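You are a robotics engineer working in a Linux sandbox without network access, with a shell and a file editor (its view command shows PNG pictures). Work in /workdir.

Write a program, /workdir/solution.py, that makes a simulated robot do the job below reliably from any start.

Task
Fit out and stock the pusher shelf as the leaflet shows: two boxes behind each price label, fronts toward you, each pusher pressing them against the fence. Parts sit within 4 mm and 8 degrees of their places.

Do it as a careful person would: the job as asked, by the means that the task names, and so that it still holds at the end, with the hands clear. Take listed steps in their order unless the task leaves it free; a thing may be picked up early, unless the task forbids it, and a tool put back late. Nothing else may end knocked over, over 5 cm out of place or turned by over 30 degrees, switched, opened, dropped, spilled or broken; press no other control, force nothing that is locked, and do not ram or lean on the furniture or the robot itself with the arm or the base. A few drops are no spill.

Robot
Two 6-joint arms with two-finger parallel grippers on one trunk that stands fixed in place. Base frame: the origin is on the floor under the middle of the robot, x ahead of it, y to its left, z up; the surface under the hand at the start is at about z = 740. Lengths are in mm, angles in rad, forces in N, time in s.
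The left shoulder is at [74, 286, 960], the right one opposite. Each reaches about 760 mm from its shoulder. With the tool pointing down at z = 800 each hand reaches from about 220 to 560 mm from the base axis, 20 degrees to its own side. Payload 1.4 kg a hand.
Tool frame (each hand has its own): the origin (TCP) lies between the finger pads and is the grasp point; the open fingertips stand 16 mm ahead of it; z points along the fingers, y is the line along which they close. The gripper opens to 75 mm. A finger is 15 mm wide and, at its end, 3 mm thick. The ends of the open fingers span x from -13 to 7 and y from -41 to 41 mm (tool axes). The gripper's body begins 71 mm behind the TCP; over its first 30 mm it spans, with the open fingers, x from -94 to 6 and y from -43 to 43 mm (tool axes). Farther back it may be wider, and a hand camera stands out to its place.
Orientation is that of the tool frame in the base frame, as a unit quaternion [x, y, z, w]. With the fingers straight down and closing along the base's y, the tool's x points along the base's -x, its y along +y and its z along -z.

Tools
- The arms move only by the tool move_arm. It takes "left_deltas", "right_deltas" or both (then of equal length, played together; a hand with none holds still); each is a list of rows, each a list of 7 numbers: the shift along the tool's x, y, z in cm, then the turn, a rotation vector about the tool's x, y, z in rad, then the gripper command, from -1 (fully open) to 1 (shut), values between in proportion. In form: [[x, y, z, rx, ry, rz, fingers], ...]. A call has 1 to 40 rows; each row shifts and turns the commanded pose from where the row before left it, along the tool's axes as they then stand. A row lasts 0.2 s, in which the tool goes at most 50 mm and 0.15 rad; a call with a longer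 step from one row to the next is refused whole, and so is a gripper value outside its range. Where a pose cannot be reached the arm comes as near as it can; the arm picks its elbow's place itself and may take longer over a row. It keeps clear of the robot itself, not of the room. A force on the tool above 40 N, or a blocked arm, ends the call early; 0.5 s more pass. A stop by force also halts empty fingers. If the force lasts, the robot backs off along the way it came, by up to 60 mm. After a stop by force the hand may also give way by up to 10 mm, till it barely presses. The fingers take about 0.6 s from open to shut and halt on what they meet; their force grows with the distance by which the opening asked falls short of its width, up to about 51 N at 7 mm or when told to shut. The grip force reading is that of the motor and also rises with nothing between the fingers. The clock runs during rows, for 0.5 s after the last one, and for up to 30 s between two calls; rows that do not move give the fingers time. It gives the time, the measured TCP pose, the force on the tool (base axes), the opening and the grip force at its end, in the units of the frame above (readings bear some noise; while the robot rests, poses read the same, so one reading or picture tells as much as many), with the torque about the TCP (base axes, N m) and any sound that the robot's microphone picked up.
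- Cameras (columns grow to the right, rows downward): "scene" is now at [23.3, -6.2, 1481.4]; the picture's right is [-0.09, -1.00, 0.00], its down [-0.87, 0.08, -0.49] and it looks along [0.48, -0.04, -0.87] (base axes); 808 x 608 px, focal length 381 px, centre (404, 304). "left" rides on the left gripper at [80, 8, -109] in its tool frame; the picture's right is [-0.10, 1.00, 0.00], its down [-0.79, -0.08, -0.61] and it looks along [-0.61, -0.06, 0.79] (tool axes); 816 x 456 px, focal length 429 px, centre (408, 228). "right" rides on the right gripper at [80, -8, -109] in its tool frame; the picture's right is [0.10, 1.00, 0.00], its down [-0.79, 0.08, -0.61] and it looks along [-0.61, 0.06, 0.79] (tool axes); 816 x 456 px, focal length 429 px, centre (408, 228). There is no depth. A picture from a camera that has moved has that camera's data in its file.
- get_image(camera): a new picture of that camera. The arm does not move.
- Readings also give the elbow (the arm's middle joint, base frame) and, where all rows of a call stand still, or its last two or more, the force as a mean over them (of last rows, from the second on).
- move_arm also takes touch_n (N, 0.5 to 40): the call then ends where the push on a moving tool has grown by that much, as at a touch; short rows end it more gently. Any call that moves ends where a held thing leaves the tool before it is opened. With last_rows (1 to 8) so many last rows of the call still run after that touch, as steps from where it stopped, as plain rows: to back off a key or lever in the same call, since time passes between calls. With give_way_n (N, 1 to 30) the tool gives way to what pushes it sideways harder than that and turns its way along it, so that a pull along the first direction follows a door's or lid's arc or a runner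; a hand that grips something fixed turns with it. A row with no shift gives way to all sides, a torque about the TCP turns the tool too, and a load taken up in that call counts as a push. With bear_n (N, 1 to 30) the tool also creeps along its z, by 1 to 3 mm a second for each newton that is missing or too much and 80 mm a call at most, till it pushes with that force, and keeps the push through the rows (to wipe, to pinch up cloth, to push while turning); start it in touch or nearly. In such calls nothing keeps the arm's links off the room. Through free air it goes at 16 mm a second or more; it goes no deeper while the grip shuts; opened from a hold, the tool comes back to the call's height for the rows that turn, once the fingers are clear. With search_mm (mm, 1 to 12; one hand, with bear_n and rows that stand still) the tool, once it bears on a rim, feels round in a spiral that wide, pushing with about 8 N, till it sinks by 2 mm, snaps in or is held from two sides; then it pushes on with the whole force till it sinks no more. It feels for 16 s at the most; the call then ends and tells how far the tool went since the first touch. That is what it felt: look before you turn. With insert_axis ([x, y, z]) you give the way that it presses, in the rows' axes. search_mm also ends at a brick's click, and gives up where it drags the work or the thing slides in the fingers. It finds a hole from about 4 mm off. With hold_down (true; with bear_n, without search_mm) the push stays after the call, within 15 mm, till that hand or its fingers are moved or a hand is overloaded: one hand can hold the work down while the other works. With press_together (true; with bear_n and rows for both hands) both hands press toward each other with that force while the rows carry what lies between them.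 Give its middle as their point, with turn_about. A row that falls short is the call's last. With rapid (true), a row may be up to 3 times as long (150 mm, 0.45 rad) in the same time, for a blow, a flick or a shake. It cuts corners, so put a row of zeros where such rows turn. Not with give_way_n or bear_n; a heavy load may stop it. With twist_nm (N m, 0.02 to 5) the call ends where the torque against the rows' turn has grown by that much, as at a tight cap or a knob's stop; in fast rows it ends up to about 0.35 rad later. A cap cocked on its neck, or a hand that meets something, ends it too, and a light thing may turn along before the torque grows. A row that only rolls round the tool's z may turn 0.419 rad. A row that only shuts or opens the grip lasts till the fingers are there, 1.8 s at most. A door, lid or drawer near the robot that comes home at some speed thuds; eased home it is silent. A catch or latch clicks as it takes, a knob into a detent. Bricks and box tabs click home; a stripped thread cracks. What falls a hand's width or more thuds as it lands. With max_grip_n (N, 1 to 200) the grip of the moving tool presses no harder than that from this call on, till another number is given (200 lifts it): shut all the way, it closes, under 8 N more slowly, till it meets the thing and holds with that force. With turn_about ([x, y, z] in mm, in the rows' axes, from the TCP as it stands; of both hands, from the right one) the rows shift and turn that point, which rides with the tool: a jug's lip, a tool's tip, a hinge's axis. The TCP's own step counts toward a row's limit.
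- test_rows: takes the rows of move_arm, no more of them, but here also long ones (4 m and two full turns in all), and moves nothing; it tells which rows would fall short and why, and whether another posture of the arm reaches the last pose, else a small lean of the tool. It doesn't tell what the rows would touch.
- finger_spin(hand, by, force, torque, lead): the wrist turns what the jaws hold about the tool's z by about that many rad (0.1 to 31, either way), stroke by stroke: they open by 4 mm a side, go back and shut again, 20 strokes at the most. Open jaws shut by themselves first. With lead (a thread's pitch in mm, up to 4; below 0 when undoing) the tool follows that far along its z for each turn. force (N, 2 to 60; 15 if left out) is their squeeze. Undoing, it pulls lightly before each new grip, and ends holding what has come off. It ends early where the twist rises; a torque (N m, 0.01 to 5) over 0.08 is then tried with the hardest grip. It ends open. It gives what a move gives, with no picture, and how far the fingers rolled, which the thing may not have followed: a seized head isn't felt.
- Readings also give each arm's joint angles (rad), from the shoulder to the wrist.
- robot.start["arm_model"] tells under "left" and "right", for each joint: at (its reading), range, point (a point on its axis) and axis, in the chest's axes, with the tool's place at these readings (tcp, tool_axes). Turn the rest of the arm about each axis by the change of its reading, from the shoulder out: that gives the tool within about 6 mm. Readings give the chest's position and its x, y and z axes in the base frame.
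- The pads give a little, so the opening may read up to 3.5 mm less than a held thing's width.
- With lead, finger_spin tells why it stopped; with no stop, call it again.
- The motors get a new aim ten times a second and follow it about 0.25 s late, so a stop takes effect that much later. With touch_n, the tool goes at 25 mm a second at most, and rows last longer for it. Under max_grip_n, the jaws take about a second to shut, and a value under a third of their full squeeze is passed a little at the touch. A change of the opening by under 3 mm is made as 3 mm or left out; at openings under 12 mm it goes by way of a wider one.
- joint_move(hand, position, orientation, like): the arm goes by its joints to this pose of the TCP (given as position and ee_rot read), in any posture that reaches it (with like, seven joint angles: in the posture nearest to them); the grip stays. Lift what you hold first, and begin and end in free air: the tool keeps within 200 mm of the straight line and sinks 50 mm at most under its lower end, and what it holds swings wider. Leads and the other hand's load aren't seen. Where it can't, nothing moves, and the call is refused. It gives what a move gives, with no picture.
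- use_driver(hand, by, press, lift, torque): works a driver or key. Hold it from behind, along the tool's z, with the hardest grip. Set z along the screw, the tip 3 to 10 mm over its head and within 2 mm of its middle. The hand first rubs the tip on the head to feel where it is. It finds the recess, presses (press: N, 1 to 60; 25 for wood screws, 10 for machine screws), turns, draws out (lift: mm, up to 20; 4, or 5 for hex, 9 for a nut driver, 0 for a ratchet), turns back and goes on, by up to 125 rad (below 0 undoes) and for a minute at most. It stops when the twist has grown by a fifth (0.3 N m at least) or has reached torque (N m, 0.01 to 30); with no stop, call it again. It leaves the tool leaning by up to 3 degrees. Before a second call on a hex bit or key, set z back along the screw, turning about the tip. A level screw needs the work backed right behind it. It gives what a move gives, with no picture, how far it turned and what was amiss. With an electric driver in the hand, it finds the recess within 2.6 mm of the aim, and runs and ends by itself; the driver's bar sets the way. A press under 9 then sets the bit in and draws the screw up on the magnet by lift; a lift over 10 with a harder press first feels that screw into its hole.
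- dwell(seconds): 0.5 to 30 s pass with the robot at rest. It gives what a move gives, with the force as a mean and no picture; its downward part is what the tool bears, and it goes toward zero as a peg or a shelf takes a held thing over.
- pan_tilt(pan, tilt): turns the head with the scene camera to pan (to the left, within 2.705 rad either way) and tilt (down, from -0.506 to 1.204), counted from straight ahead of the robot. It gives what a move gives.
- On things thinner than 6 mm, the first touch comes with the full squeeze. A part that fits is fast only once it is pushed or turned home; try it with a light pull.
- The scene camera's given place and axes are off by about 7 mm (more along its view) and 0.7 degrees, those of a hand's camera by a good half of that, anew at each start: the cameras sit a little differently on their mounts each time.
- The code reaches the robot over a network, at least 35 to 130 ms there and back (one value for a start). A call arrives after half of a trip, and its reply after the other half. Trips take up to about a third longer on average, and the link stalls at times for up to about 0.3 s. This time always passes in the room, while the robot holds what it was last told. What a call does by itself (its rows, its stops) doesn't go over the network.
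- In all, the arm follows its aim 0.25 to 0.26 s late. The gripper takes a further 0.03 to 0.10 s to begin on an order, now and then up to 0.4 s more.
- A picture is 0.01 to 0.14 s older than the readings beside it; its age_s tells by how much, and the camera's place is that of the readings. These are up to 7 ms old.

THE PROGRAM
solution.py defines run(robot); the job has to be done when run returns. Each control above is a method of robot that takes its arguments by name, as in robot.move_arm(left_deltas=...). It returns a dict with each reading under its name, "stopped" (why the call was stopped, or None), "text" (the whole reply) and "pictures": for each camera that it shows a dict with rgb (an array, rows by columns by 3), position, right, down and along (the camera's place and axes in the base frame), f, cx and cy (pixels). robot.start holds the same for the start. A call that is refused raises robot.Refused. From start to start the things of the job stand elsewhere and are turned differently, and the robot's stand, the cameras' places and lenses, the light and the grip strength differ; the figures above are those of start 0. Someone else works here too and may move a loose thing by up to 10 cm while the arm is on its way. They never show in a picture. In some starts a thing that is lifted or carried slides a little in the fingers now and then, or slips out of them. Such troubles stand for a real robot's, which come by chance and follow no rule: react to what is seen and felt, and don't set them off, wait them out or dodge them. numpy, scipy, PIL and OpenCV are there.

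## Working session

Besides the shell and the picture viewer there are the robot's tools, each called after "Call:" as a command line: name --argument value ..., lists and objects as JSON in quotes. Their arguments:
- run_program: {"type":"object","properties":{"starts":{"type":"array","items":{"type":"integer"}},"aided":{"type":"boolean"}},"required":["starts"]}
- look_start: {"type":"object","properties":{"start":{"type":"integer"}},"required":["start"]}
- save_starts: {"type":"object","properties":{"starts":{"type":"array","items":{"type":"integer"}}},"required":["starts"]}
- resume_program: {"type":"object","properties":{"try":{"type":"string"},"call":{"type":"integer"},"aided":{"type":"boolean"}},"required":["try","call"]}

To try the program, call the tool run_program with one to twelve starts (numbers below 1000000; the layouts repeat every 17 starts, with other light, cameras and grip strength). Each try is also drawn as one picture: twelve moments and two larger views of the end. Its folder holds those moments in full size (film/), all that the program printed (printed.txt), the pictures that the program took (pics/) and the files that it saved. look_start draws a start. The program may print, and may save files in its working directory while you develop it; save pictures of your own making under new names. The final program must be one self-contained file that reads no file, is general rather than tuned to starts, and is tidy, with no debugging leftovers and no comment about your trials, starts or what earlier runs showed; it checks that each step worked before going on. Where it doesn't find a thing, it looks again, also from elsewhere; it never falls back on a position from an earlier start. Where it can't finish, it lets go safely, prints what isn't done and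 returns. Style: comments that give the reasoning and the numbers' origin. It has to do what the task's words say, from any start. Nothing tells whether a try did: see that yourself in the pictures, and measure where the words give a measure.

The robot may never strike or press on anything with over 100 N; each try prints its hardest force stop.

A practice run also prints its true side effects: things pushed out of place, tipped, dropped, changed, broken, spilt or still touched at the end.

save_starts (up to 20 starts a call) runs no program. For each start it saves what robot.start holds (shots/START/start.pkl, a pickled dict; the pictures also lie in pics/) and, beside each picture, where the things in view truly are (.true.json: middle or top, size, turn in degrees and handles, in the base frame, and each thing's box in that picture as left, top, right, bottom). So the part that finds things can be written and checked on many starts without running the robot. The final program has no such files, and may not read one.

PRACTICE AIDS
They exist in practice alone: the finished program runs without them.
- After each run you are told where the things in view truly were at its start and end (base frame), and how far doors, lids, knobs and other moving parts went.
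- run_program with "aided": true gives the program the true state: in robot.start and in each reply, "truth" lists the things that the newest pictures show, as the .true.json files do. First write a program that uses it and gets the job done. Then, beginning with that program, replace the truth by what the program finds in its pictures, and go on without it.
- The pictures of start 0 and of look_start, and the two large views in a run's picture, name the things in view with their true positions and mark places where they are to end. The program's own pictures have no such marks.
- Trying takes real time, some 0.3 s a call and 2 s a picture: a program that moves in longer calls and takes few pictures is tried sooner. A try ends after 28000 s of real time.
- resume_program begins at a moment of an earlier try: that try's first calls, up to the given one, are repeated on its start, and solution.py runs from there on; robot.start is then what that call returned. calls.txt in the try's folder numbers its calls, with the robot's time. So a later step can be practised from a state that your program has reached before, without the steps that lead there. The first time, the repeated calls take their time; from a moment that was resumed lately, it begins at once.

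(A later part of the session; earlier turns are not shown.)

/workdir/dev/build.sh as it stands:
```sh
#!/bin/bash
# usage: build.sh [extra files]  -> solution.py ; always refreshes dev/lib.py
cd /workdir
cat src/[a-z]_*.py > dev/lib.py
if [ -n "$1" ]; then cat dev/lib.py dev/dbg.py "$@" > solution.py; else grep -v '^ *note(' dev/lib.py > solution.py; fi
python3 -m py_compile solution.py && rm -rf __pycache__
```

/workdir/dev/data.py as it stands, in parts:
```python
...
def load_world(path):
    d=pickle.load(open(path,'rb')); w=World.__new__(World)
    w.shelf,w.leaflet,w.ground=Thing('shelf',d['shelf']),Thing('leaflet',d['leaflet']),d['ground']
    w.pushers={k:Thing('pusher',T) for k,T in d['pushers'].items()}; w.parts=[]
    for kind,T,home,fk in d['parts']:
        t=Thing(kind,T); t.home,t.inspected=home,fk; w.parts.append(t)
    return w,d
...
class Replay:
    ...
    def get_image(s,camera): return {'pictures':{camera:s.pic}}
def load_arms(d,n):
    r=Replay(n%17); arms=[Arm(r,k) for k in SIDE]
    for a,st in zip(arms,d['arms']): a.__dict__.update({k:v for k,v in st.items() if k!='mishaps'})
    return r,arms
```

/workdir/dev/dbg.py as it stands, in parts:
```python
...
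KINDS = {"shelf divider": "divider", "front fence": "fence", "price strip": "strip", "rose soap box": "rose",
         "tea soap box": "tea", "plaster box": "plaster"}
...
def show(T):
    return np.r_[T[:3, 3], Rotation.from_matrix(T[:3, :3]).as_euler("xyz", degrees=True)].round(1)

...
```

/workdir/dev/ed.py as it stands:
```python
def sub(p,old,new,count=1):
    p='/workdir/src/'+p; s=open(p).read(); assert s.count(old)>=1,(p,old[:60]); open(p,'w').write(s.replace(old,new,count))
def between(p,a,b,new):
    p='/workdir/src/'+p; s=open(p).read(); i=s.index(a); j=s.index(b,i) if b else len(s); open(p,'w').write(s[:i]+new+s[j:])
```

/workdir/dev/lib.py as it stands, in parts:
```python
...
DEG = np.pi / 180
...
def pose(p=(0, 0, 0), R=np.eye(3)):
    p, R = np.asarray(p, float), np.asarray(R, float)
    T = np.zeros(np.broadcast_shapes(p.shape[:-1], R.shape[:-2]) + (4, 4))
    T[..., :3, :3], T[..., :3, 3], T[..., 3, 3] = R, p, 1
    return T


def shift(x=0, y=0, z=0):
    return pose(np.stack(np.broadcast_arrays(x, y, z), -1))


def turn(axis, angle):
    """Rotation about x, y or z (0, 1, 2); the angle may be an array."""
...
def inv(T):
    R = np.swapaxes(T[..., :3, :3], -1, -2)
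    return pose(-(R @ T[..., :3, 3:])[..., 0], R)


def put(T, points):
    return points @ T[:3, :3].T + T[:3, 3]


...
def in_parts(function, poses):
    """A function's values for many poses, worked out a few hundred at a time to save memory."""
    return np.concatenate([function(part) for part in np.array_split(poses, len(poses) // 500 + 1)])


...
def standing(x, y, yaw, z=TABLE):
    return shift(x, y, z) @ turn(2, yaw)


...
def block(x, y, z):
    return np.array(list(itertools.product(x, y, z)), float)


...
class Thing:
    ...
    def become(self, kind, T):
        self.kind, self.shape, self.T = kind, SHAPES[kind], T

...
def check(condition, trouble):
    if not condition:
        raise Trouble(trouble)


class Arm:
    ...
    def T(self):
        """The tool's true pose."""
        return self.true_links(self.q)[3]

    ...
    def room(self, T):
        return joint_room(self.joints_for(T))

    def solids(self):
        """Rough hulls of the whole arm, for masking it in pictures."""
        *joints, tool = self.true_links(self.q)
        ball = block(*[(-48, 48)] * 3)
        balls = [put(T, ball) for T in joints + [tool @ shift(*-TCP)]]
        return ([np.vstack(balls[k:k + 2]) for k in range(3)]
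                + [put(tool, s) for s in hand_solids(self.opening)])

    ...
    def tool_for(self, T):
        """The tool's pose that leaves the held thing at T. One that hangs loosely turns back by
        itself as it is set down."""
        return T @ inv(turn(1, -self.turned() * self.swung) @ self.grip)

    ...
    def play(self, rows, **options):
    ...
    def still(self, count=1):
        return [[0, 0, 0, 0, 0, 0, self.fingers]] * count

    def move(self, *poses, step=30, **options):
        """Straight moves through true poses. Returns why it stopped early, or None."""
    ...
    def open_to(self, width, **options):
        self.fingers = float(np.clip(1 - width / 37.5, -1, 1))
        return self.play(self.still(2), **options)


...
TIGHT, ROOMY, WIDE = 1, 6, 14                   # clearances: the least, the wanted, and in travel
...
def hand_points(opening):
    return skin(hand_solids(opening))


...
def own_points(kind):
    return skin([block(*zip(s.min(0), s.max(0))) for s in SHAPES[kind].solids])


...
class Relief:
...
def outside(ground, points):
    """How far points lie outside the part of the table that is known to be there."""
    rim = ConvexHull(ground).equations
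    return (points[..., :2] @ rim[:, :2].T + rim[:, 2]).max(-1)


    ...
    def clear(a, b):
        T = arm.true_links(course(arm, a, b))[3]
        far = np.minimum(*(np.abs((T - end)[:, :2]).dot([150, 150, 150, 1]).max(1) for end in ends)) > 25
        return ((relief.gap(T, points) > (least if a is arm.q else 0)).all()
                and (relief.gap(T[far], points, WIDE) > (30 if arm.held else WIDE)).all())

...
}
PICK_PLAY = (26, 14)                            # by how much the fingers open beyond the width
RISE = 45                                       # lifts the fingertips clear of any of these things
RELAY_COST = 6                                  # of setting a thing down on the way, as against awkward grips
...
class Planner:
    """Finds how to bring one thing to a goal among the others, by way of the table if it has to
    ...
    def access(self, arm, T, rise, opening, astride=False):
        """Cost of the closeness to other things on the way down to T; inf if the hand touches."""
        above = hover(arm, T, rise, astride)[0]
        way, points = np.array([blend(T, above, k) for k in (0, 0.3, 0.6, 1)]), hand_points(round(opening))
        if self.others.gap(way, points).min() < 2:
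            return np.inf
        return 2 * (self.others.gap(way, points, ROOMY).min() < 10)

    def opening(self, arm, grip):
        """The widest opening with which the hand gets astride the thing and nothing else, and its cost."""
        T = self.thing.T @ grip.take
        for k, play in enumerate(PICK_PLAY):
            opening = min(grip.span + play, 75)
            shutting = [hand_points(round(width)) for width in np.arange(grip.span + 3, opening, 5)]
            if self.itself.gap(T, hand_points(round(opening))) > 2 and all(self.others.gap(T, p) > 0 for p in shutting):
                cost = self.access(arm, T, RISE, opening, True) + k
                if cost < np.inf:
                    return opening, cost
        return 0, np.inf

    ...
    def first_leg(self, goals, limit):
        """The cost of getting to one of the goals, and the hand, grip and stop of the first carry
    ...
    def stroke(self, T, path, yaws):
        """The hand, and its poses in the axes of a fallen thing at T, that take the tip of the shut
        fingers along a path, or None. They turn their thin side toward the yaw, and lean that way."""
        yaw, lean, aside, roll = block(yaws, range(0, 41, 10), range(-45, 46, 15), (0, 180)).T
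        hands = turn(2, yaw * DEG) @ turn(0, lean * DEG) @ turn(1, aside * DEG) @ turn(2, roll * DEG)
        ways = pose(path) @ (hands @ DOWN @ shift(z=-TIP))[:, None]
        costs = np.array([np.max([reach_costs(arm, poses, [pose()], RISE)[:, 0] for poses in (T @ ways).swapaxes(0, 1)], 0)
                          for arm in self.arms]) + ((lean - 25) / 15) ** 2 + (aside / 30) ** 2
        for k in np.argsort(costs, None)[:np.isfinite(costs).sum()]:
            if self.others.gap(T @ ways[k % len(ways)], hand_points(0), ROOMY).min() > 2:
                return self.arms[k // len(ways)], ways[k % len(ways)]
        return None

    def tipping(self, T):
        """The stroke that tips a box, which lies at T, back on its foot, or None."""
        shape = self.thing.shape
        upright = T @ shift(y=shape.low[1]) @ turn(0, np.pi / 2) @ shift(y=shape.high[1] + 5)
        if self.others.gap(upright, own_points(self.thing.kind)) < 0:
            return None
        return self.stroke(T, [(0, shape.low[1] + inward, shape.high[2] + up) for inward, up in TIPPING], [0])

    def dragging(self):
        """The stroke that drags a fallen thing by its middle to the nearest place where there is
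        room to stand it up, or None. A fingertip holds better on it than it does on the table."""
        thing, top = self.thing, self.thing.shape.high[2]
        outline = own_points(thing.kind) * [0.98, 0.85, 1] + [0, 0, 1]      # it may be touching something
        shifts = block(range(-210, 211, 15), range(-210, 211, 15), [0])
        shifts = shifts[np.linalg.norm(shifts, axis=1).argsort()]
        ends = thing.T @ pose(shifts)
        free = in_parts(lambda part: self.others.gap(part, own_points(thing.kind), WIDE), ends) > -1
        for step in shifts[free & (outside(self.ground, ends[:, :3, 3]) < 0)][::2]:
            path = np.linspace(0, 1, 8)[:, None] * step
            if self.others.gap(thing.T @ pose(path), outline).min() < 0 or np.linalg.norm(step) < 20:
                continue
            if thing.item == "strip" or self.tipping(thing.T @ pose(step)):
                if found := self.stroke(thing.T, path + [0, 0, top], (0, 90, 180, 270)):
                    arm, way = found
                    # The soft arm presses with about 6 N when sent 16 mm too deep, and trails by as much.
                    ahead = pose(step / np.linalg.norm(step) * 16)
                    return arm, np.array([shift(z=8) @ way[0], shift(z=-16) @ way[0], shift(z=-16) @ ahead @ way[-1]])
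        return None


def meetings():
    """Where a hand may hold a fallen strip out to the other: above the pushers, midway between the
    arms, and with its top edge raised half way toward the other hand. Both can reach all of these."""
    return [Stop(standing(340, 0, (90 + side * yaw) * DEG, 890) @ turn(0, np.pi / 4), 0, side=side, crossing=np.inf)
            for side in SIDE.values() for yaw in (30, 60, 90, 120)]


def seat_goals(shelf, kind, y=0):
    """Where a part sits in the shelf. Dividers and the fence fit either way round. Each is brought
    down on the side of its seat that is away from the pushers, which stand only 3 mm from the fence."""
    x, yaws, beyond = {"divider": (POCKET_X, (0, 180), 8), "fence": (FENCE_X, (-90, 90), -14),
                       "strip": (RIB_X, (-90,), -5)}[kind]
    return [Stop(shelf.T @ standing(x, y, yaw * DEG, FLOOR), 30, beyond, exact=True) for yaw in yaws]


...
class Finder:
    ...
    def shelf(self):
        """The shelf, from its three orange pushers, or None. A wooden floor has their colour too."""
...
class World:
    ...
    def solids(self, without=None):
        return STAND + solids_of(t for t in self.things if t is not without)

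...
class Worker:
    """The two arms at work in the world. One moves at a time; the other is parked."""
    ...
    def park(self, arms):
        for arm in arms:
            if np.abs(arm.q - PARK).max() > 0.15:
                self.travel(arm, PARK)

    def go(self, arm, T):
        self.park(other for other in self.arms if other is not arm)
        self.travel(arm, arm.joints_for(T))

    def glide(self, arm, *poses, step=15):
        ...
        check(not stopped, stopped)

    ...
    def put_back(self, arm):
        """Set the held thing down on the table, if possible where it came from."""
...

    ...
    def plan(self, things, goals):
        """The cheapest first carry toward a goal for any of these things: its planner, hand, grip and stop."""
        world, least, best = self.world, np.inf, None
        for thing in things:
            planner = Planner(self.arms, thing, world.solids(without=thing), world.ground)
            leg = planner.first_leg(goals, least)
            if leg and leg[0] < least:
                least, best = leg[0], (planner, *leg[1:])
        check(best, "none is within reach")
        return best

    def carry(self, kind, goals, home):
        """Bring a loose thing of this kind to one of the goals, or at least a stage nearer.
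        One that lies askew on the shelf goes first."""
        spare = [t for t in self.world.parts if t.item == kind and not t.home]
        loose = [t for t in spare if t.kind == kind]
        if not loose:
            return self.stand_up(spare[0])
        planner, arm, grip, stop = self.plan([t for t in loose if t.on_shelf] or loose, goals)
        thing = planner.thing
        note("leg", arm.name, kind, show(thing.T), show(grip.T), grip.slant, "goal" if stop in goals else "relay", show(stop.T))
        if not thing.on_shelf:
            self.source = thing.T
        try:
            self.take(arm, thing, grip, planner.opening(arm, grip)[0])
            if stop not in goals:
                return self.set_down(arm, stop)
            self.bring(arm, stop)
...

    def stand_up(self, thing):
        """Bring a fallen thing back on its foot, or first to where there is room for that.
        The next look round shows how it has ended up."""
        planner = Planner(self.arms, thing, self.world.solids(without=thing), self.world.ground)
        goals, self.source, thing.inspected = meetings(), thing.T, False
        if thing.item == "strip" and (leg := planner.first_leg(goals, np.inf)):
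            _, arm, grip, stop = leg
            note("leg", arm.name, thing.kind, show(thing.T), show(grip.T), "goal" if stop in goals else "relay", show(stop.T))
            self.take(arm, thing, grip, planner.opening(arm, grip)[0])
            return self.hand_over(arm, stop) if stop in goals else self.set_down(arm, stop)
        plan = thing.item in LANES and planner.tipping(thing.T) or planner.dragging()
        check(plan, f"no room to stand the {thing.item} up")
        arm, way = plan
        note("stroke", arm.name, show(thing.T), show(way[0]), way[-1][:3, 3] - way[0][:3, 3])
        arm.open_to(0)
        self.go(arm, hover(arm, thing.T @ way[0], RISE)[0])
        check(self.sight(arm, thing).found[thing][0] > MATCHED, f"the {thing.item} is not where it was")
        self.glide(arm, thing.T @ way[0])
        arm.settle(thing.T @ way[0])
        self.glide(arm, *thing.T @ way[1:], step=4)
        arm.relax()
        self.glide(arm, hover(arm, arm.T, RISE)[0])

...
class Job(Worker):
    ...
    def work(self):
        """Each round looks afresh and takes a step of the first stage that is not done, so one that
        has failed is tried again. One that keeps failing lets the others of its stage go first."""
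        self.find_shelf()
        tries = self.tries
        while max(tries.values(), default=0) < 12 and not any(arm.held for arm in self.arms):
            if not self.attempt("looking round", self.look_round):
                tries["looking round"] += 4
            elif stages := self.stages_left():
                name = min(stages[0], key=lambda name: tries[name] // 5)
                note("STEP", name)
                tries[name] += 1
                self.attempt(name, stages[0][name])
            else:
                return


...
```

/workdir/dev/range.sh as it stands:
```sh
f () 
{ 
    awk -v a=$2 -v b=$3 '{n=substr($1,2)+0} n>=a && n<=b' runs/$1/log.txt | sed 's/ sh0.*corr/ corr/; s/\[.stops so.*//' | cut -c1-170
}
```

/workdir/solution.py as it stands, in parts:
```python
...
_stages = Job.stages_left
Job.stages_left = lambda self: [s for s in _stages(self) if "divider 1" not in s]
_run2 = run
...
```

```bash
cd /workdir && for r in 0 2 7 13; do echo "== $r"; grep -hE "stance|groove|taken|SAID|  or " runs/038_start$r/log.txt | grep -v "or fallen \(rose\|tea\|plaster\)\|or \(rose\|tea\|plaster\)" | sed 's/\[.stops so.*//' | cut -c1-110 | tr '\n' '|' | sed 's/  */ /g'; echo; done; . dev/range.sh; f 038_start0 185 275
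```

```text
== 0
[6 8] or strip 0.66|[85 155] stance strip 0.65 247 0.35 237|[182 304] or fallen strip 0.7|[185 316] stance fallen strip 0.57 308 0.3 325|[185 316] groove -1.0 0.040471554|[208 351] or fallen strip 0.73|[211 362] stance fallen strip 0.8 241 0.31 196|[211 362] groove -1.0 -0.06369305|[246 410] taken True 10.2 [ 0.29 -0.17 0.92 -0.25 0.13 -0.02]|[267 451] stance strip 0.55 244 0.36 236|[298 495] or fallen strip 0.73|[301 508] stance fallen strip 0.57 312 0.28 329|[301 508] groove -1.0 0.030117989|[336 561] taken True 10.2 [-0.62 -0.57 -0.91 0.11 -0.23 -0.03]|[361 608] stance strip 0.6 243 0.31 235|[423 712] or fallen strip 0.72|[426 726] stance fallen strip 0.59 313 0.26 327|[426 726] groove -1.0 0.04036784|[457 776] taken True 10.2 [ 0.36 0.27 0.56 -0.01 0.14 0.01]|[479 821] stance strip 0.61 243 0.31 234|[511 875] or strip 0.71|[514 887] stance strip 0.6 244 0.4 237|[571 977] stance strip 0.54 244 0.36 237|[605 1023] or fallen strip 0.73|[608 1034] stance fallen strip 0.57 310 0.27 329|[608 1034] groove -1.0 -0.025028944|[642 1086] taken True 10.2 [ 0.16 0.07 0.84 -0.29 -0.28 0.11]|[664 1127] stance strip 0.61 244 0.37 237|
== 2
[6 8] or strip 0.67|[79 154] stance strip 0.66 315 0.28 298|[228 360] stance strip 0.64 315 0.26 297|[257 402] or fallen strip 0.73|[260 412] stance fallen strip 0.73 240 0.25 212|[260 412] groove -1.0 -0.03477049|[297 460] taken True 10.2 [ 0.82 0.46 0.18 -0.39 0.14 -0.17]|[323 508] stance strip 0.77 242 0.33 235|[383 600] or fallen strip 0.75|[386 611] stance fallen strip 0.69 241 0.29 251|[386 611] groove -1.0 -0.03477955|[421 660] taken True 10.2 [-0.62 1.49 0.23 -0.45 -0.02 -0.27]|[447 706] stance strip 0.77 241 0.37 232|[517 820] or fallen strip 0.77|[520 831] stance fallen strip 0.71 241 0.32 229|[520 831] groove -1.0 -0.053683758|[554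 881] taken True 10.2 [-0.07 0.66 0.18 -0.36 -0.13 0.17]|[579 928] stance strip 0.75 240 0.33 232|[648 1036] or fallen strip 0.74|[652 1047] stance fallen strip 0.71 241 0.34 227|[652 1047] groove -1.0 -0.07251096|
== 7
[6 8] or strip 0.81|[72 139] stance strip 0.76 237 0.31 231|[194 323] stance strip 0.74 244 0.23 168|
== 13
[6 8] or strip 0.69|[79 145] stance strip 0.78 306 0.34 284|[156 250] or fallen strip 0.75|[159 260] stance fallen strip 0.79 241 0.32 196|[159 260] groove -1.0 0.019284725|
[185 316]   look r corr [-0.04  0.42 -0.14 -0.05  0.03 -0.16] true-est [ 0.1  0.5 -0.4] dyaw 0.3 tilt 90 (est 0) w=20.1
[185 316]    stance fallen strip 0.57 308 0.3 325
[185 316]    groove -1.0 0.040471554
[185 316] STEP price strip
[188 322] leg right fallen strip [383.4 -52.8 740.    0.    0.   89.3] [ 30.    0.   18.5 180.    0.  180. ] goal [340.   0. 890.  45.   0.   0.]
[192 330]   look r corr [-0.61  0.01 -0.35 -0.05 -0.01 -0.02] true-est [ 0.3 -0.  -0.4] dyaw 0.3 tilt 90 (est 0) w=56.1
[195 334]   look r corr [-0.01 -0.01 -0.05 -0.02  0.02  0.01] true-est [66.8 -0.4 -0.4] dyaw 0.3 tilt 90 (est 0) w=56.1
[200 340]    at grip [-0.49  0.58  6.34 -0.55 -0.58 -0.13] 0.74
[203 343]    rss 412
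[208 351]    found strip 0.4 False
[208 351]    or fallen strip 0.73
[208 351] TILTED {'name': 'price strip', 'centre': [377.0, 12.0, 745.0], 'size': [328.0, 11.0, 30.0], 'yaw': -91.0, 'tilt': 90, 'foot_top_z': [740.0, 751.0]}
[208 351] survey: pushers [np.float64(0.0), np.float64(0.0), np.float64(0.0)] missing []
[211 362]   look l corr [-0.78 -0.07  1.54 -0.07 -0.15 -0.06] true-est [ 0.5  0.3 -0.4] dyaw 0.4 tilt 90 (est 0) w=75.0
[211 362]    stance fallen strip 0.8 241 0.31 196
[211 362]    groove -1.0 -0.06369305
[211 362] STEP price strip
[214 368] leg left fallen strip [384.8  14.6 740.   -0.    0.   89.2] [ 30.   -0.   18.5 180.    0.   -0. ] goal [340.   0. 890.  45.   0. 180.]
[218 375]   look l corr [-0.21 -1.55  0.67  0.2  -0.08 -0.03] true-est [-0.5 -0.5 -0.4] dyaw 0.3 tilt 90 (est 0) w=44.1
[221 377]   look l corr [-0.54 -0.54  0.07  0.03 -0.04  0.03] true-est [-0.5 -0.6 -0.4] dyaw 0.3 tilt 90 (est 0) w=44.1
[226 382]    at grip [ 0.02 -0.27 -0.48 -0.11 -0.07  0.05] 0.77
[229 384]    bias opening 29.1
[235 397]    slide [-0.04  0.55 -0.32] 1.3 0.85
[235 397]   look l corr [0.34 0.03 0.12 0.07 0.07 0.02] true-est [ 0.6 -0.4 -0.3] dyaw 0.5 tilt 45 (est 45) w=29.1
[235 397] hand over left [ 30.1  -0.   17.8 180.   -0.2  -0. ] [-60.   0.  30. 180.   0.  -0.] [340.   0. 890.  45.   0. 180.]
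[238 403]    RESTING 0.8
[246 410]    taken True 10.2 [ 0.29 -0.17  0.92 -0.25  0.13 -0.02]
[249 413]    bias opening 10.2
[256 427]    slide [ 0.19 -0.33  0.38] 1.84 0.83
[256 427]   look r corr [ 0.08  0.24  0.83 -0.01 -0.16 -0.1 ] true-est [ 3.3 -0.5  0.3] dyaw -0.3 tilt 0 (est 0) w=10.2
[261 436]    rss 412
[264 440] survey: pushers [np.float64(0.0), np.float64(0.0), np.float64(0.0)] missing []
[267 451]   look r corr [ 0.28  0.02 -0.32 -0.03  0.01  0.09] true-est [-0.1 -0.9  0. ] dyaw 0.0 tilt 0 (est 0) w=15.3
[267 451]    stance strip 0.55 244 0.36 236
[267 451] STEP price strip
[267 451] leg right strip [375.4 -85.9 740.    0.   -0.  -90.4] [-30.   0.  30. 180.  10.  -0.] 0 goal [423.7 -47.4 750.    0.   -0.  -89.3]
[270 460]    RESTING 0.5
[272 461]   look r corr [ 0.08  0.01  0.12 -0.02 -0.09 -0.04] true-est [-0.6  0.9  0. ] dyaw 0.1 tilt 0 (est 0) w=37.2
[274 465]    RESTING 0.7
```

```bash
cd /workdir && cat > /tmp/e.py <<'EOF'
exec(open('dev/ed.py').read())
sub('e_planning.py','''        yaw, lean, aside, roll = block(yaws, range(0, 41, 10), range(-45, 46, 15), (0, 180)).T
''','''        yaw, lean, aside, roll = np.transpose([*itertools.product(yaws, range(0, 41, 10), range(-45, 46, 15), (0, 180))])
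''')
sub('e_planning.py','''PICK_PLAY = (26, 14)                            # by how much the fingers open beyond the width
''','''PICK_PLAY = (26, 14, 5)                         # by how much the fingers open beyond the width
''')
sub('e_planning.py','''        for k, play in enumerate(PICK_PLAY):
            opening = min(grip.span + play, 75)
            shutting = [hand_points(round(width)) for width in np.arange(grip.span + 3, opening, 5)]
            if self.itself.gap(T, hand_points(round(opening))) > 2 and all(self.others.gap(T, p) > 0 for p in shutting):
                cost = self.access(arm, T, RISE, opening, True) + k
''','''        for k, play in enumerate(PICK_PLAY):
            opening = min(grip.span + play, 75)
            # The widest is worth having only if it leaves a few mm to other things too.
            shutting = [hand_points(round(width)) for width in np.arange(grip.span + 3, opening + 9 * (k == 0), 5)]
            if self.itself.gap(T, hand_points(round(opening))) > 2 and all(self.others.gap(T, p) > 0 for p in shutting):
                cost = self.access(arm, T, RISE, opening, True) + k ** 4
''')
EOF
python3 /tmp/e.py; cat src/[a-z]_*.py > dev/lib.py
cat > /tmp/m.py <<'EOF'
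exec(open('/workdir/dev/data.py').read())
f=sorted(glob.glob('runs/038_start7/s*.pkl'))[-1]
w,d=load_world(f); r,arms=load_arms(d,7)
s=[t for t in w.parts if t.kind=='strip'][0]
print(show(inv(w.shelf.T)@s.T))
for kind,half in (('strip',5.4),('fallen strip',15)):
  for gap in (0,1,2,4,6,9):
    s.become(kind,w.shelf.T@standing(-48-half-gap,3,np.pi/2,0))
    p=Planner(arms,s,w.solids(without=s),w.ground); t0=time.time()
    leg=p.first_leg(seat_goals(w.shelf,'strip') if kind=='strip' else meetings(),np.inf)
    print(kind,gap,leg and (round(leg[0],1),leg[1].name,show(leg[2].T),p.opening(leg[1],leg[2])),round(time.time()-t0,1))
    if not leg:
        t0=time.time(); dr=p.dragging(); print('   drag',dr and (dr[0].name,show(s.T@dr[1][0]),show(s.T@dr[1][-1])),round(time.time()-t0,1))
EOF
OMP_NUM_THREADS=1 python3 /tmp/m.py
```

```text
[-57.9  -1.5  -0.    0.   -0.  -90.7]
strip 0 None 0.5
   drag None 0.0
strip 1 None 0.4
   drag None 0.0
strip 2 None 0.4
   drag ('left', array([449.9,  10.2, 791. , 150. ,  -0. ,  89.8]), array([423.7,  36.6, 767. , 150. ,  -0. ,  89.8])) 0.1
strip 4 (np.float64(27.7), 'right', array([ 15.,   0.,  30., 180.,  10., 180.]), (np.float64(15.8), np.int64(18))) 0.8
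strip 6 (np.float64(27.6), 'right', array([  0.,   0.,  30., 180.,  10., 180.]), (np.float64(15.8), np.int64(18))) 0.6
strip 9 (np.float64(12.6), 'right', array([  0.,   0.,  30., 180.,  10., 180.]), (np.float64(24.8), np.int64(3))) 0.6
fallen strip 0 None 0.3
   drag None 0.0
fallen strip 1 None 0.3
   drag ('left', array([441.3,  10.2, 771.8, 150. ,  -0. ,  89.8]), array([415.1,  36.6, 747.8, 150. ,  -0. ,  89.8])) 0.0
fallen strip 2 None 0.3
   drag ('left', array([440.3,  10.2, 771.8, 150. ,  -0. ,  89.8]), array([414.1,  36.6, 747.8, 150. ,  -0. ,  89.8])) 0.0
fallen strip 4 None 0.3
   drag ('right', array([ 438.3,   10.3,  771.8, -150. ,    0. ,  -90.2]), array([ 412.1,   36.7,  747.8, -150. ,    0. ,  -90.2])) 0.0
fallen strip 6 None 0.3
   drag ('right', array([ 436.3,   10.3,  771.8, -150. ,    0. ,  -90.2]), array([ 410.1,   36.7,  747.8, -150. ,    0. ,  -90.2])) 0.0
fallen strip 9 (np.float64(19.4), 'left', array([ 30. ,  -0. ,  18.5, 180. ,   0. ,  -0. ]), (np.float64(35.0), np.int64(18))) 0.4
```

```bash
cd /workdir && cat > /tmp/e.py <<'EOF'
exec(open('dev/ed.py').read())
sub('e_planning.py','''        outline = own_points(thing.kind) * [0.98, 0.85, 1] + [0, 0, 1]      # it may be touching something
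        shifts = block(range(-210, 211, 15), range(-210, 211, 15), [0])
        shifts = shifts[np.linalg.norm(shifts, axis=1).argsort()]
        ends = thing.T @ pose(shifts)
        free = in_parts(lambda part: self.others.gap(part, own_points(thing.kind), WIDE), ends) > -1
        for step in shifts[free & (outside(self.ground, ends[:, :3, 3]) < 0)][::2]:
            path = np.linspace(0, 1, 8)[:, None] * step
            if self.others.gap(thing.T @ pose(path), outline).min() < 0 or np.linalg.norm(step) < 20:
                continue
            if thing.item == "strip" or self.tipping(thing.T @ pose(step)):
                if found := self.stroke(thing.T, path + [0, 0, top], (0, 90, 180, 270)):
                    arm, way = found
                    # The soft arm presses with about 6 N when sent 16 mm too deep, and trails by as much.
                    ahead = pose(step / np.linalg.norm(step) * 16)
                    return arm, np.array([shift(z=8) @ way[0], shift(z=-16) @ way[0], shift(z=-16) @ ahead @ way[-1]])
        return None
''','''        points = own_points(thing.kind)
        core = points - 4 * np.sign(points) * [1, 1, 0]         # it may be touching something
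        for distance, angle in itertools.product(range(30, 240, 25), np.arange(16) * np.pi / 8):
            along = np.array([np.cos(angle), np.sin(angle), 0])
            path = np.linspace(0, distance, 10)[:, None] * along
            T = thing.T @ pose(path)
            if (outside(self.ground, T[-1, :3, 3]) < 0 and self.others.gap(T, core).min() > -1
                    and self.others.gap(T[-1], points, WIDE) > -1 and (thing.item == "strip" or self.tipping(T[-1]))
                    and (found := self.stroke(thing.T, path[::3] + [0, 0, top], (0, 90, 180, 270)))):
                # The soft arm presses with about 6 N when sent 16 mm too deep, and then trails by as much.
                arm, way = found
                return arm, pose([[0, 0, 8], [0, 0, -16], 16 * along - [0, 0, 16]]) @ way[[0, 0, -1]]
        return None
''')
sub('g_job.py','''        check(best, "none is within reach")
''','')
sub('g_job.py','''        """The cheapest first carry toward a goal for any of these things: its planner, hand, grip and stop."""''',
'''        """The cheapest first carry toward a goal for any of these things: its planner, hand, grip and stop; or None."""''')
sub('g_job.py','''        if not loose:
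            return self.stand_up(spare[0])
        planner, arm, grip, stop = self.plan([t for t in loose if t.on_shelf] or loose, goals)
''','''        leg = self.plan([t for t in loose if t.on_shelf] or loose, goals)
        if not leg:
            return self.rescue(min(spare, key=lambda t: t in loose))
        planner, arm, grip, stop = leg
''')
sub('g_job.py','''    def stand_up(self, thing):
        """Bring a fallen thing back on its foot, or first to where there is room for that.
        The next look round shows how it has ended up."""
''','''    def rescue(self, thing):
        """Bring a thing that has been dropped back on its foot, or first to where there is room to
        take it. The next look round shows how it has ended up."""
        check(thing.item == "strip" or thing.kind != thing.item, f"no {thing.item} is within reach")
''')
sub('g_job.py','''        if thing.item == "strip" and (leg''','''        if thing.kind == "fallen strip" and (leg''')
EOF
python3 /tmp/e.py; cat src/[a-z]_*.py > dev/lib.py;  OMP_NUM_THREADS=1 python3 /tmp/m.py | grep drag
cat > dev/drop.py <<'EOF'

# ---- lets the strip go at a random moment of its carry, again and again
import random
DROPS, WHAT = 6, ("strip",)
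def truth_of(job, item):
    job.park(job.arms); job.robot.get_image(camera="scene")
    return [(t["centre"], t["yaw"], t["tilt"]) for t in SPY.truth or [] if KINDS.get(t["name"]) == item]

class Done(Exception): pass
_seat = Worker.seat_part
def seat_part(self, arm, stop):
    global DROPS
    if arm.held.kind in WHAT:
        if DROPS == 0:
            print("fine"); self.put_back(arm); raise Done
        DROPS -= 1
        if DROPS % 2:
            T = shift(random.uniform(-8, 0), random.uniform(-6, 6), random.uniform(19, 40)) @ stop.T
            self.glide(arm, arm.tool_for(T))
        else:
            p = Planner([arm], arm.held, self.world.solids(without=arm.held), self.world.ground)
            for _ in range(3000):
                S = standing(random.uniform(self.world.shelf.T[0, 3] - 170, 600), random.uniform(-300, 300), random.uniform(0, 6.3))
                T = shift(z=12) @ S @ turn(0, random.choice((-32, 32)) * DEG)
                if p.others.gap(S, own_points("fallen strip") * [1, 2, 1], WIDE) > -1 and put(S, own_points("strip"))[:, 0].min() > self.world.shelf.T[0, 3] - 185 and arm.room(arm.tool_for(T)) > 0.2 and p.access(arm, arm.tool_for(T), RISE, 30) < np.inf: break
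            else: T = shift(-60, 0, 10) @ stop.T @ turn(0, -32 * DEG)
            self.go(arm, arm.tool_for(shift(z=40) @ T)); self.glide(arm, arm.tool_for(T))
        print("drop at", SPY.calls, DROPS % 2)
        held, arm.held = arm.held, None
        arm.open_to(30); arm.move(arm.T @ shift(z=-30)); arm.held = held; arm.open_to(0); arm.play(arm.still(3))
    return _seat(self, arm, stop)
Worker.seat_part = seat_part
_stand = Worker.rescue
def rescue(self, thing):
    print("  up", SPY.calls, thing.kind[:2], show(thing.T)[[0, 1, 2, 5]].round(), truth_of(self, thing.item))
    return _stand(self, thing)
Worker.rescue = rescue
_stages = Job.stages_left
Job.stages_left = lambda self: [s for s in _stages(self) if "divider 1" not in s] if self.world else []
_attempt = Job.attempt
FAILS = [0]
def attempt(self, name, action):
    ok = _attempt(self, name, action)
    if name != "looking round":
        FAILS[0] = 0 if ok else FAILS[0] + 1
        self.tries.clear()
        if FAILS[0] > 3 or SPY.calls > 1200: print("given up", truth_of(self, WHAT[0])); raise Done
    return ok
Job.attempt = attempt
_run2 = run
def run(robot):
    with contextlib.suppress(Done): _run2(robot)
EOF
dev/build.sh dev/log.py dev/drop.py
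```

```text
   drag ('left', array([451.9,  10.2, 791. , 150. ,  -0. ,  89.8]), array([419.5,  42.8, 767. , 150. ,  -0. ,  89.8])) 0.0
   drag ('left', array([450.9,  10.2, 791. , 150. ,  -0. ,  89.8]), array([418.5,  42.8, 767. , 150. ,  -0. ,  89.8])) 0.0
   drag ('left', array([449.9,  10.2, 791. , 150. ,  -0. ,  89.8]), array([417.5,  42.8, 767. , 150. ,  -0. ,  89.8])) 0.0
   drag ('right', array([ 442.3,   10.2,  771.8, -150. ,    0. ,  -90.2]), array([ 409.9,   42.9,  747.8, -150. ,    0. ,  -90.2])) 0.0
   drag ('right', array([ 441.3,   10.2,  771.8, -150. ,    0. ,  -90.2]), array([ 408.9,   42.9,  747.8, -150. ,    0. ,  -90.2])) 0.0
   drag ('right', array([ 440.3,   10.2,  771.8, -150. ,    0. ,  -90.2]), array([ 407.9,   42.9,  747.8, -150. ,    0. ,  -90.2])) 0.0
   drag ('left', array([438.3,  10.3, 771.8, 150. ,  -0. ,  89.8]), array([420.9,  52.8, 747.8, 150. ,  -0. ,  89.8])) 0.0
   drag ('left', array([436.3,  10.3, 771.8, 150. ,  -0. ,  89.8]), array([418.9,  52.8, 747.8, 150. ,  -0. ,  89.8])) 0.0
```

Call:
run_program --starts '[1,2,7,13,6,9]' --aided true

```text
start 1: the program ran to its end; ended at 1242 s after 797 calls; force stops 0; side effects: none; picture: runs/039_start1/film.png
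truly, at the start (base frame, mm): shelf divider middle [525.0, -135.0, 773.0], turned -105.0 degrees; shelf divider middle [586.0, -219.0, 773.0], turned -88.0 degrees; shelf divider middle [408.0, -242.0, 773.0], turned -68.0 degrees; shelf divider middle [585.0, -344.0, 773.0], turned -90.0 degrees; front fence middle [392.0, 151.0, 763.0], turned -87.0 degrees; rose soap box middle [369.0, 401.0, 781.0], turned -62.0 degrees; rose soap box middle [562.0, 401.0, 781.0], turned -89.0 degrees; tea soap box middle [470.0, 364.0, 781.0], turned -80.0 degrees; tea soap box middle [662.0, 416.0, 781.0], turned -60.0 degrees; plaster box middle [446.0, 546.0, 785.0], turned -114.0 degrees; plaster box middle [567.0, 565.0, 785.0], turned -87.0 degrees; price strip middle [334.0, 14.0, 755.0], turned 87.0 degrees; right pusher middle [506.0, -26.0, 788.0], slid to -0.0 (shut 0.0, open 135.0); left pusher middle [506.0, 200.0, 788.0], slid to -0.0 (shut 0.0, open 135.0); middle pusher middle [506.0, 74.0, 788.0], slid to -0.0 (shut 0.0, open 135.0)
truly, at the end (base frame, mm): shelf divider middle [525.0, -135.0, 773.0], turned -105.0 degrees; shelf divider middle [586.0, -219.0, 773.0], turned -88.0 degrees; shelf divider middle [408.0, -242.0, 773.0], turned -68.0 degrees; shelf divider middle [585.0, -344.0, 773.0], turned -90.0 degrees; front fence middle [487.0, 99.0, 773.0], turned 90.0 degrees; rose soap box middle [562.0, 401.0, 781.0], turned -89.0 degrees; tea soap box middle [470.0, 364.0, 781.0], turned -80.0 degrees; tea soap box middle [662.0, 416.0, 781.0], turned -60.0 degrees; plaster box middle [446.0, 546.0, 785.0], turned -114.0 degrees; plaster box middle [567.0, 565.0, 785.0], turned -87.0 degrees; price strip middle [334.0, 90.0, 755.0], turned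 -89.0 degrees; right pusher middle [506.0, -26.0, 788.0], slid to -0.0 (shut 0.0, open 135.0)
truly, parts that move: right pusher slides from 0 (shut) to 135 (open) mm: -0 at the start, -0 to -0 on the way, -0 at the end; left pusher slides from 0 (shut) to 135 (open) mm: -0 at the start, -0 to -0 on the way, -0 at the end; middle pusher slides from 0 (shut) to 135 (open) mm: -0 at the start, -0 to -0 on the way, -0 at the end
drop at 166 1
price strip: the strip has slipped out of the fingers
  up 178 fa [421. 107. 740.  88.] [([434.0, 95.0, 745.0], -92.0, 90)]
drop at 269 0
price strip: the strip has slipped out of the fingers
  up 281 fa [350.  55. 740.  86.] [([363.0, 43.0, 745.0], 85.0, 90)]
drop at 372 1
price strip: the strip has slipped out of the fingers
  up 385 fa [407. 111. 740.  90.] [([421.0, 99.0, 745.0], -90.0, 90)]
drop at 473 0
price strip: the strip has slipped out of the fingers
  up 485 fa [358.  25. 740.  90.] [([371.0, 14.0, 745.0], -91.0, 90)]
drop at 571 1
price strip: the strip has slipped out of the fingers
  up 584 fa [428. 108. 740.  90.] [([440.0, 96.0, 745.0], -90.0, 90)]
  up 606 fa [420. 123. 740.  91.] [([433.0, 111.0, 745.0], -90.0, 90)]
drop at 698 0
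price strip: the strip has slipped out of the fingers
  up 710 fa [315. -17. 740.  89.] [([328.0, -28.0, 745.0], -91.0, 90)]
fine
real 855 cpu 272 calls 797

start 2: the program ran to its end; ended at 364 s after 204 calls; force stops 0; side effects: none; picture: runs/039_start2/film.png
truly, at the start (base frame, mm): shelf divider middle [433.0, -164.0, 773.0], turned -87.0 degrees; shelf divider middle [300.0, -256.0, 773.0], turned -102.0 degrees; shelf divider middle [502.0, -287.0, 773.0], turned -92.0 degrees; shelf divider middle [508.0, -402.0, 773.0], turned -114.0 degrees; front fence middle [296.0, 124.0, 763.0], turned -87.0 degrees; rose soap box middle [269.0, 379.0, 781.0], turned -89.0 degrees; rose soap box middle [441.0, 330.0, 781.0], turned -83.0 degrees; tea soap box middle [359.0, 316.0, 781.0], turned -88.0 degrees; tea soap box middle [553.0, 352.0, 781.0], turned -92.0 degrees; plaster box middle [362.0, 482.0, 785.0], turned -91.0 degrees; plaster box middle [485.0, 474.0, 785.0], turned -94.0 degrees; price strip middle [235.0, -26.0, 755.0], turned -89.0 degrees; left pusher middle [406.0, 150.0, 788.0], slid to -0.0 (shut 0.0, open 135.0); right pusher middle [406.0, -76.0, 788.0], slid to -0.0 (shut 0.0, open 135.0); middle pusher middle [406.0, 24.0, 788.0], slid to -0.0 (shut 0.0, open 135.0)
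truly, at the end (base frame, mm): shelf divider middle [433.0, -164.0, 773.0], turned -87.0 degrees; shelf divider middle [300.0, -256.0, 773.0], turned -102.0 degrees; shelf divider middle [502.0, -287.0, 773.0], turned -92.0 degrees; shelf divider middle [508.0, -402.0, 773.0], turned -114.0 degrees; front fence middle [387.0, 49.0, 773.0], turned -90.0 degrees; rose soap box middle [269.0, 379.0, 781.0], turned -89.0 degrees; rose soap box middle [441.0, 330.0, 781.0], turned -83.0 degrees; tea soap box middle [359.0, 316.0, 781.0], turned -88.0 degrees; tea soap box middle [553.0, 352.0, 781.0], turned -92.0 degrees; plaster box middle [362.0, 482.0, 785.0], turned -91.0 degrees; plaster box middle [485.0, 474.0, 785.0], turned -94.0 degrees; price strip middle [365.0, 46.0, 774.0], turned -90.0 degrees; left pusher middle [406.0, 150.0, 788.0], slid to -0.0 (shut 0.0, open 135.0)
truly, parts that move: left pusher slides from 0 (shut) to 135 (open) mm: -0 at the start, -0 to -0 on the way, -0 at the end; right pusher slides from 0 (shut) to 135 (open) mm: -0 at the start, -0 to -0 on the way, -0 at the end; middle pusher slides from 0 (shut) to 135 (open) mm: -0 at the start, -0 to -0 on the way, -0 at the end
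drop at 167 1
price strip: the strip has slipped out of the fingers
  up 185 fa [372.  61. 740.  90.] [([365.0, 46.0, 774.0], -90.0, 3)]
price strip: no room to stand the strip up
  up 192 fa [372.  43. 740.  90.] [([365.0, 46.0, 774.0], -90.0, 3)]
price strip: no room to stand the strip up
  up 200 fa [372.  40. 740.  90.] [([365.0, 46.0, 774.0], -90.0, 3)]
price strip: no room to stand the strip up
given up [([365.0, 46.0, 774.0], -90.0, 3)]
real 356 cpu 117 calls 204

start 7: the program ran to its end; ended at 1585 s after 942 calls; force stops 0; side effects: none; picture: runs/039_start7/film.png
truly, at the start (base frame, mm): shelf divider middle [576.0, -231.0, 773.0], turned -79.0 degrees; shelf divider middle [571.0, -309.0, 773.0], turned -94.0 degrees; shelf divider middle [472.0, -359.0, 773.0], turned -92.0 degrees; shelf divider middle [530.0, -443.0, 773.0], turned -66.0 degrees; front fence middle [426.0, -33.0, 763.0], turned -92.0 degrees; rose soap box middle [359.0, 276.0, 781.0], turned -76.0 degrees; rose soap box middle [536.0, 297.0, 781.0], turned -83.0 degrees; tea soap box middle [445.0, 286.0, 781.0], turned -80.0 degrees; tea soap box middle [709.0, 312.0, 781.0], turned -117.0 degrees; plaster box middle [399.0, 421.0, 785.0], turned -89.0 degrees; plaster box middle [579.0, 429.0, 785.0], turned -95.0 degrees; price strip middle [337.0, -26.0, 755.0], turned 87.0 degrees; right pusher middle [506.0, -126.0, 788.0], slid to -0.0 (shut 0.0, open 135.0); middle pusher middle [506.0, -26.0, 788.0], slid to -0.0 (shut 0.0, open 135.0); left pusher middle [506.0, 100.0, 788.0], slid to -0.0 (shut 0.0, open 135.0)
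truly, at the end (base frame, mm): shelf divider middle [576.0, -231.0, 773.0], turned -79.0 degrees; shelf divider middle [571.0, -309.0, 773.0], turned -94.0 degrees; shelf divider middle [472.0, -359.0, 773.0], turned -92.0 degrees; shelf divider middle [530.0, -443.0, 773.0], turned -66.0 degrees; front fence middle [487.0, 0.0, 773.0], turned -90.0 degrees; rose soap box middle [359.0, 276.0, 781.0], turned -76.0 degrees; rose soap box middle [536.0, 297.0, 781.0], turned -83.0 degrees; tea soap box middle [445.0, 286.0, 781.0], turned -80.0 degrees; tea soap box middle [709.0, 312.0, 781.0], turned -117.0 degrees; plaster box middle [399.0, 421.0, 785.0], turned -89.0 degrees; plaster box middle [579.0, 429.0, 785.0], turned -95.0 degrees; price strip middle [465.0, -7.0, 775.0], turned -90.0 degrees
truly, parts that move: right pusher slides from 0 (shut) to 135 (open) mm: -0 at the start, -0 to -0 on the way, -0 at the end; middle pusher slides from 0 (shut) to 135 (open) mm: -0 at the start, -0 to -0 on the way, -0 at the end; left pusher slides from 0 (shut) to 135 (open) mm: -0 at the start, -0 to -0 on the way, -0 at the end
drop at 197 1
price strip: the strip has slipped out of the fingers
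  up 210 fa [426.   6. 740.  88.] [([420.0, -1.0, 745.0], -92.0, 90)]
drop at 296 0
price strip: the strip has slipped out of the fingers
  up 308 fa [ 363. -122.  740.   96.] [([357.0, -129.0, 745.0], -84.0, 90)]
price strip: the fallen strip has slipped out of the fingers
  up 335 fa [361. -85. 740.  78.] [([355.0, -92.0, 745.0], -101.0, 90)]
drop at 458 1
price strip: the strip has slipped out of the fingers
  up 471 fa [447.   4. 740.  90.] [([440.0, -3.0, 745.0], -90.0, 90)]
  up 496 fa [431.  32. 740.  90.] [([424.0, 25.0, 745.0], -90.0, 90)]
drop at 590 0
price strip: the strip has slipped out of the fingers
  up 602 fa [361.  -7. 740.  86.] [([355.0, -14.0, 745.0], -94.0, 90)]
drop at 725 1
price strip: the strip has slipped out of the fingers
looking round: not found standing on the table: strip
looking round: not found standing on the table: strip
looking round: not found standing on the table: strip
Not done: price strip, lock the rose pusher, lock the tea pusher, lock the plaster pusher, front tea box, front plaster box, front rose box, back tea box, back plaster box, back rose box, release the rose pusher, release the tea pusher, release the plaster pusher
real 994 cpu 334 calls 942

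start 13: the program ran to its end; ended at 1352 s after 878 calls; force stops 0; side effects: none; picture: runs/039_start13/film.png
truly, at the start (base frame, mm): shelf divider middle [423.0, -276.0, 773.0], turned -84.0 degrees; shelf divider middle [413.0, -325.0, 773.0], turned -92.0 degrees; shelf divider middle [421.0, -410.0, 773.0], turned -105.0 degrees; shelf divider middle [252.0, -491.0, 773.0], turned -92.0 degrees; front fence middle [265.0, -46.0, 763.0], turned -88.0 degrees; rose soap box middle [252.0, 217.0, 781.0], turned -92.0 degrees; rose soap box middle [384.0, 210.0, 781.0], turned -91.0 degrees; tea soap box middle [323.0, 230.0, 781.0], turned -92.0 degrees; tea soap box middle [498.0, 257.0, 781.0], turned 2.0 degrees; plaster box middle [210.0, 339.0, 785.0], turned -85.0 degrees; plaster box middle [282.0, 387.0, 785.0], turned -115.0 degrees; price strip middle [222.0, -129.0, 755.0], turned -88.0 degrees; right pusher middle [356.0, -176.0, 788.0], slid to -0.0 (shut 0.0, open 135.0); left pusher middle [356.0, 50.0, 788.0], slid to -0.0 (shut 0.0, open 135.0); middle pusher middle [356.0, -76.0, 788.0], slid to -0.0 (shut 0.0, open 135.0); leaflet middle [688.0, -49.0, 873.0], turned -93.0 degrees
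truly, at the end (base frame, mm): shelf divider middle [423.0, -276.0, 773.0], turned -84.0 degrees; shelf divider middle [413.0, -325.0, 773.0], turned -92.0 degrees; shelf divider middle [421.0, -410.0, 773.0], turned -105.0 degrees; shelf divider middle [252.0, -491.0, 773.0], turned -92.0 degrees; front fence middle [337.0, -51.0, 773.0], turned -90.0 degrees; rose soap box middle [252.0, 217.0, 781.0], turned -92.0 degrees; tea soap box middle [323.0, 230.0, 781.0], turned -92.0 degrees; tea soap box middle [498.0, 257.0, 781.0], turned 2.0 degrees; price strip middle [272.0, -51.0, 755.0], turned -89.0 degrees; middle pusher middle [356.0, -76.0, 788.0], slid to -0.0 (shut 0.0, open 135.0); left pusher middle [356.0, 50.0, 788.0], slid to -0.0 (shut 0.0, open 135.0); right pusher middle [356.0, -176.0, 788.0], slid to -0.0 (shut 0.0, open 135.0); leaflet middle [688.0, -49.0, 873.0], turned -93.0 degrees
truly, parts that move: right pusher slides from 0 (shut) to 135 (open) mm: -0 at the start, -0 to -0 on the way, -0 at the end; left pusher slides from 0 (shut) to 135 (open) mm: -0 at the start, -0 to -0 on the way, -0 at the end; middle pusher slides from 0 (shut) to 135 (open) mm: -0 at the start, -0 to -0 on the way, -0 at the end
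drop at 152 1
price strip: the strip has slipped out of the fingers
  up 164 fa [272. -54. 740.  89.] [([279.0, -47.0, 745.0], -90.0, 90)]
drop at 285 0
price strip: the strip has slipped out of the fingers
  up 299 fa [ 244. -223.  740.  -94.] [([253.0, -216.0, 745.0], 86.0, 90)]
drop at 413 1
price strip: the strip has slipped out of the fingers
  up 425 fa [271. -58. 740.  91.] [([277.0, -51.0, 745.0], -89.0, 90)]
drop at 545 0
price strip: the strip has slipped out of the fingers
  up 558 fa [260. -60. 740.  92.] [([266.0, -53.0, 745.0], -88.0, 90)]
drop at 675 1
price strip: the strip has slipped out of the fingers
  up 687 fa [272. -58. 740. -91.] [([279.0, -51.0, 745.0], -90.0, 90)]
drop at 772 0
price strip: the strip has slipped out of the fingers
  up 785 fa [267. -58. 740. -90.] [([274.0, -51.0, 745.0], -89.0, 90)]
fine
real 875 cpu 259 calls 878

start 6: the program ran to its end; ended at 545 s after 273 calls; force stops 0; side effects: none; picture: runs/039_start6/film.png
truly, at the start (base frame, mm): shelf divider middle [426.0, -339.0, 773.0], turned -88.0 degrees; shelf divider middle [415.0, -406.0, 773.0], turned -91.0 degrees; shelf divider middle [501.0, -449.0, 773.0], turned -89.0 degrees; shelf divider middle [408.0, -548.0, 773.0], turned -101.0 degrees; front fence middle [371.0, -85.0, 763.0], turned -95.0 degrees; rose soap box middle [356.0, 204.0, 781.0], turned -90.0 degrees; rose soap box middle [491.0, 166.0, 781.0], turned -94.0 degrees; tea soap box middle [428.0, 206.0, 781.0], turned -90.0 degrees; tea soap box middle [596.0, 205.0, 781.0], turned 68.0 degrees; plaster box middle [435.0, 356.0, 785.0], turned -76.0 degrees; plaster box middle [621.0, 337.0, 785.0], turned -100.0 degrees; price strip middle [327.0, -62.0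, 755.0], turned -90.0 degrees; right pusher middle [456.0, -226.0, 788.0], slid to -0.0 (shut 0.0, open 135.0); left pusher middle [456.0, 0.0, 788.0], slid to -0.0 (shut 0.0, open 135.0); middle pusher middle [456.0, -126.0, 788.0], slid to -0.0 (shut 0.0, open 135.0)
truly, at the end (base frame, mm): shelf divider middle [426.0, -339.0, 773.0], turned -88.0 degrees; shelf divider middle [415.0, -406.0, 773.0], turned -91.0 degrees; shelf divider middle [501.0, -449.0, 773.0], turned -89.0 degrees; shelf divider middle [408.0, -548.0, 773.0], turned -101.0 degrees; front fence middle [437.0, -101.0, 773.0], turned -90.0 degrees; rose soap box middle [356.0, 204.0, 781.0], turned -90.0 degrees; rose soap box middle [491.0, 166.0, 781.0], turned -94.0 degrees; tea soap box middle [428.0, 206.0, 781.0], turned -90.0 degrees; tea soap box middle [596.0, 205.0, 781.0], turned 68.0 degrees; plaster box middle [435.0, 356.0, 785.0], turned -76.0 degrees; plaster box middle [621.0, 337.0, 785.0], turned -100.0 degrees; price strip middle [415.0, -96.0, 774.0], turned -90.0 degrees; right pusher middle [456.0, -226.0, 788.0], slid to -0.0 (shut 0.0, open 135.0)
truly, parts that move: right pusher slides from 0 (shut) to 135 (open) mm: -0 at the start, -0 to -0 on the way, -0 at the end; left pusher slides from 0 (shut) to 135 (open) mm: -0 at the start, -0 to -0 on the way, -0 at the end; middle pusher slides from 0 (shut) to 135 (open) mm: -0 at the start, -0 to -0 on the way, -0 at the end
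drop at 149 1
price strip: the strip has slipped out of the fingers
  up 208 st [425. -99. 740. -89.] [([415.0, -96.0, 774.0], -90.0, 3)]
price strip: no room to stand the strip up
  up 262 st [ 436. -107.  740.   91.] [([415.0, -96.0, 774.0], -90.0, 3)]
price strip: no room to stand the strip up
  up 269 st [433. -95. 750.  92.] [([415.0, -96.0, 774.0], -90.0, 3)]
price strip: no room to stand the strip up
given up [([415.0, -96.0, 774.0], -90.0, 3)]
real 453 cpu 159 calls 273

start 9: the program ran to its end; ended at 1457 s after 931 calls; force stops 0; side effects: none; picture: runs/039_start9/film.png
truly, at the start (base frame, mm): shelf divider middle [435.0, -228.0, 773.0], turned -98.0 degrees; shelf divider middle [441.0, -289.0, 773.0], turned -91.0 degrees; shelf divider middle [342.0, -354.0, 773.0], turned -99.0 degrees; shelf divider middle [450.0, -465.0, 773.0], turned -122.0 degrees; front fence middle [316.0, -29.0, 763.0], turned -90.0 degrees; rose soap box middle [271.0, 301.0, 781.0], turned -94.0 degrees; rose soap box middle [443.0, 293.0, 781.0], turned 120.0 degrees; tea soap box middle [346.0, 292.0, 781.0], turned 94.0 degrees; tea soap box middle [600.0, 311.0, 781.0], turned -75.0 degrees; plaster box middle [290.0, 445.0, 785.0], turned -90.0 degrees; plaster box middle [571.0, 448.0, 785.0], turned -55.0 degrees; price strip middle [239.0, -61.0, 755.0], turned 86.0 degrees; right pusher middle [406.0, -126.0, 788.0], slid to -0.0 (shut 0.0, open 135.0); middle pusher middle [406.0, -26.0, 788.0], slid to -0.0 (shut 0.0, open 135.0); left pusher middle [406.0, 100.0, 788.0], slid to -0.0 (shut 0.0, open 135.0)
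truly, at the end (base frame, mm): 
truly, parts that move: right pusher slides from 0 (shut) to 135 (open) mm: -0 at the start, -0 to -0 on the way, -0 at the end; middle pusher slides from 0 (shut) to 135 (open) mm: -0 at the start, -0 to -0 on the way, -0 at the end; left pusher slides from 0 (shut) to 135 (open) mm: -0 at the start, -0 to -0 on the way, -0 at the end
drop at 202 1
price strip: the strip has slipped out of the fingers
  up 215 fa [336.  10. 740.  88.] [([329.0, 4.0, 745.0], -92.0, 90)]
drop at 305 0
price strip: the strip has slipped out of the fingers
  up 317 fa [286. -20. 740.  83.] [([279.0, -25.0, 745.0], -97.0, 90)]
drop at 430 1
price strip: the strip has slipped out of the fingers
  up 443 fa [327.   5. 740.  90.] [([320.0, -1.0, 745.0], -90.0, 90)]
drop at 566 0
price strip: the strip has slipped out of the fingers
  up 578 fa [292.  54. 740.  81.] [([285.0, 48.0, 745.0], 81.0, 90)]
drop at 660 1
price strip: the strip has slipped out of the fingers
  up 672 fa [337.   4. 740.  89.] [([330.0, -2.0, 745.0], -91.0, 90)]
price strip: the fingers met something
  up 701 fa [337.   4. 740.  89.] [([330.0, -2.0, 745.0], -91.0, 90)]
drop at 788 0
price strip: the strip has slipped out of the fingers
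  up 800 fa [284. -20. 740. -87.] [([278.0, -26.0, 745.0], -87.0, 90)]
fine
real 1032 cpu 361 calls 931
```

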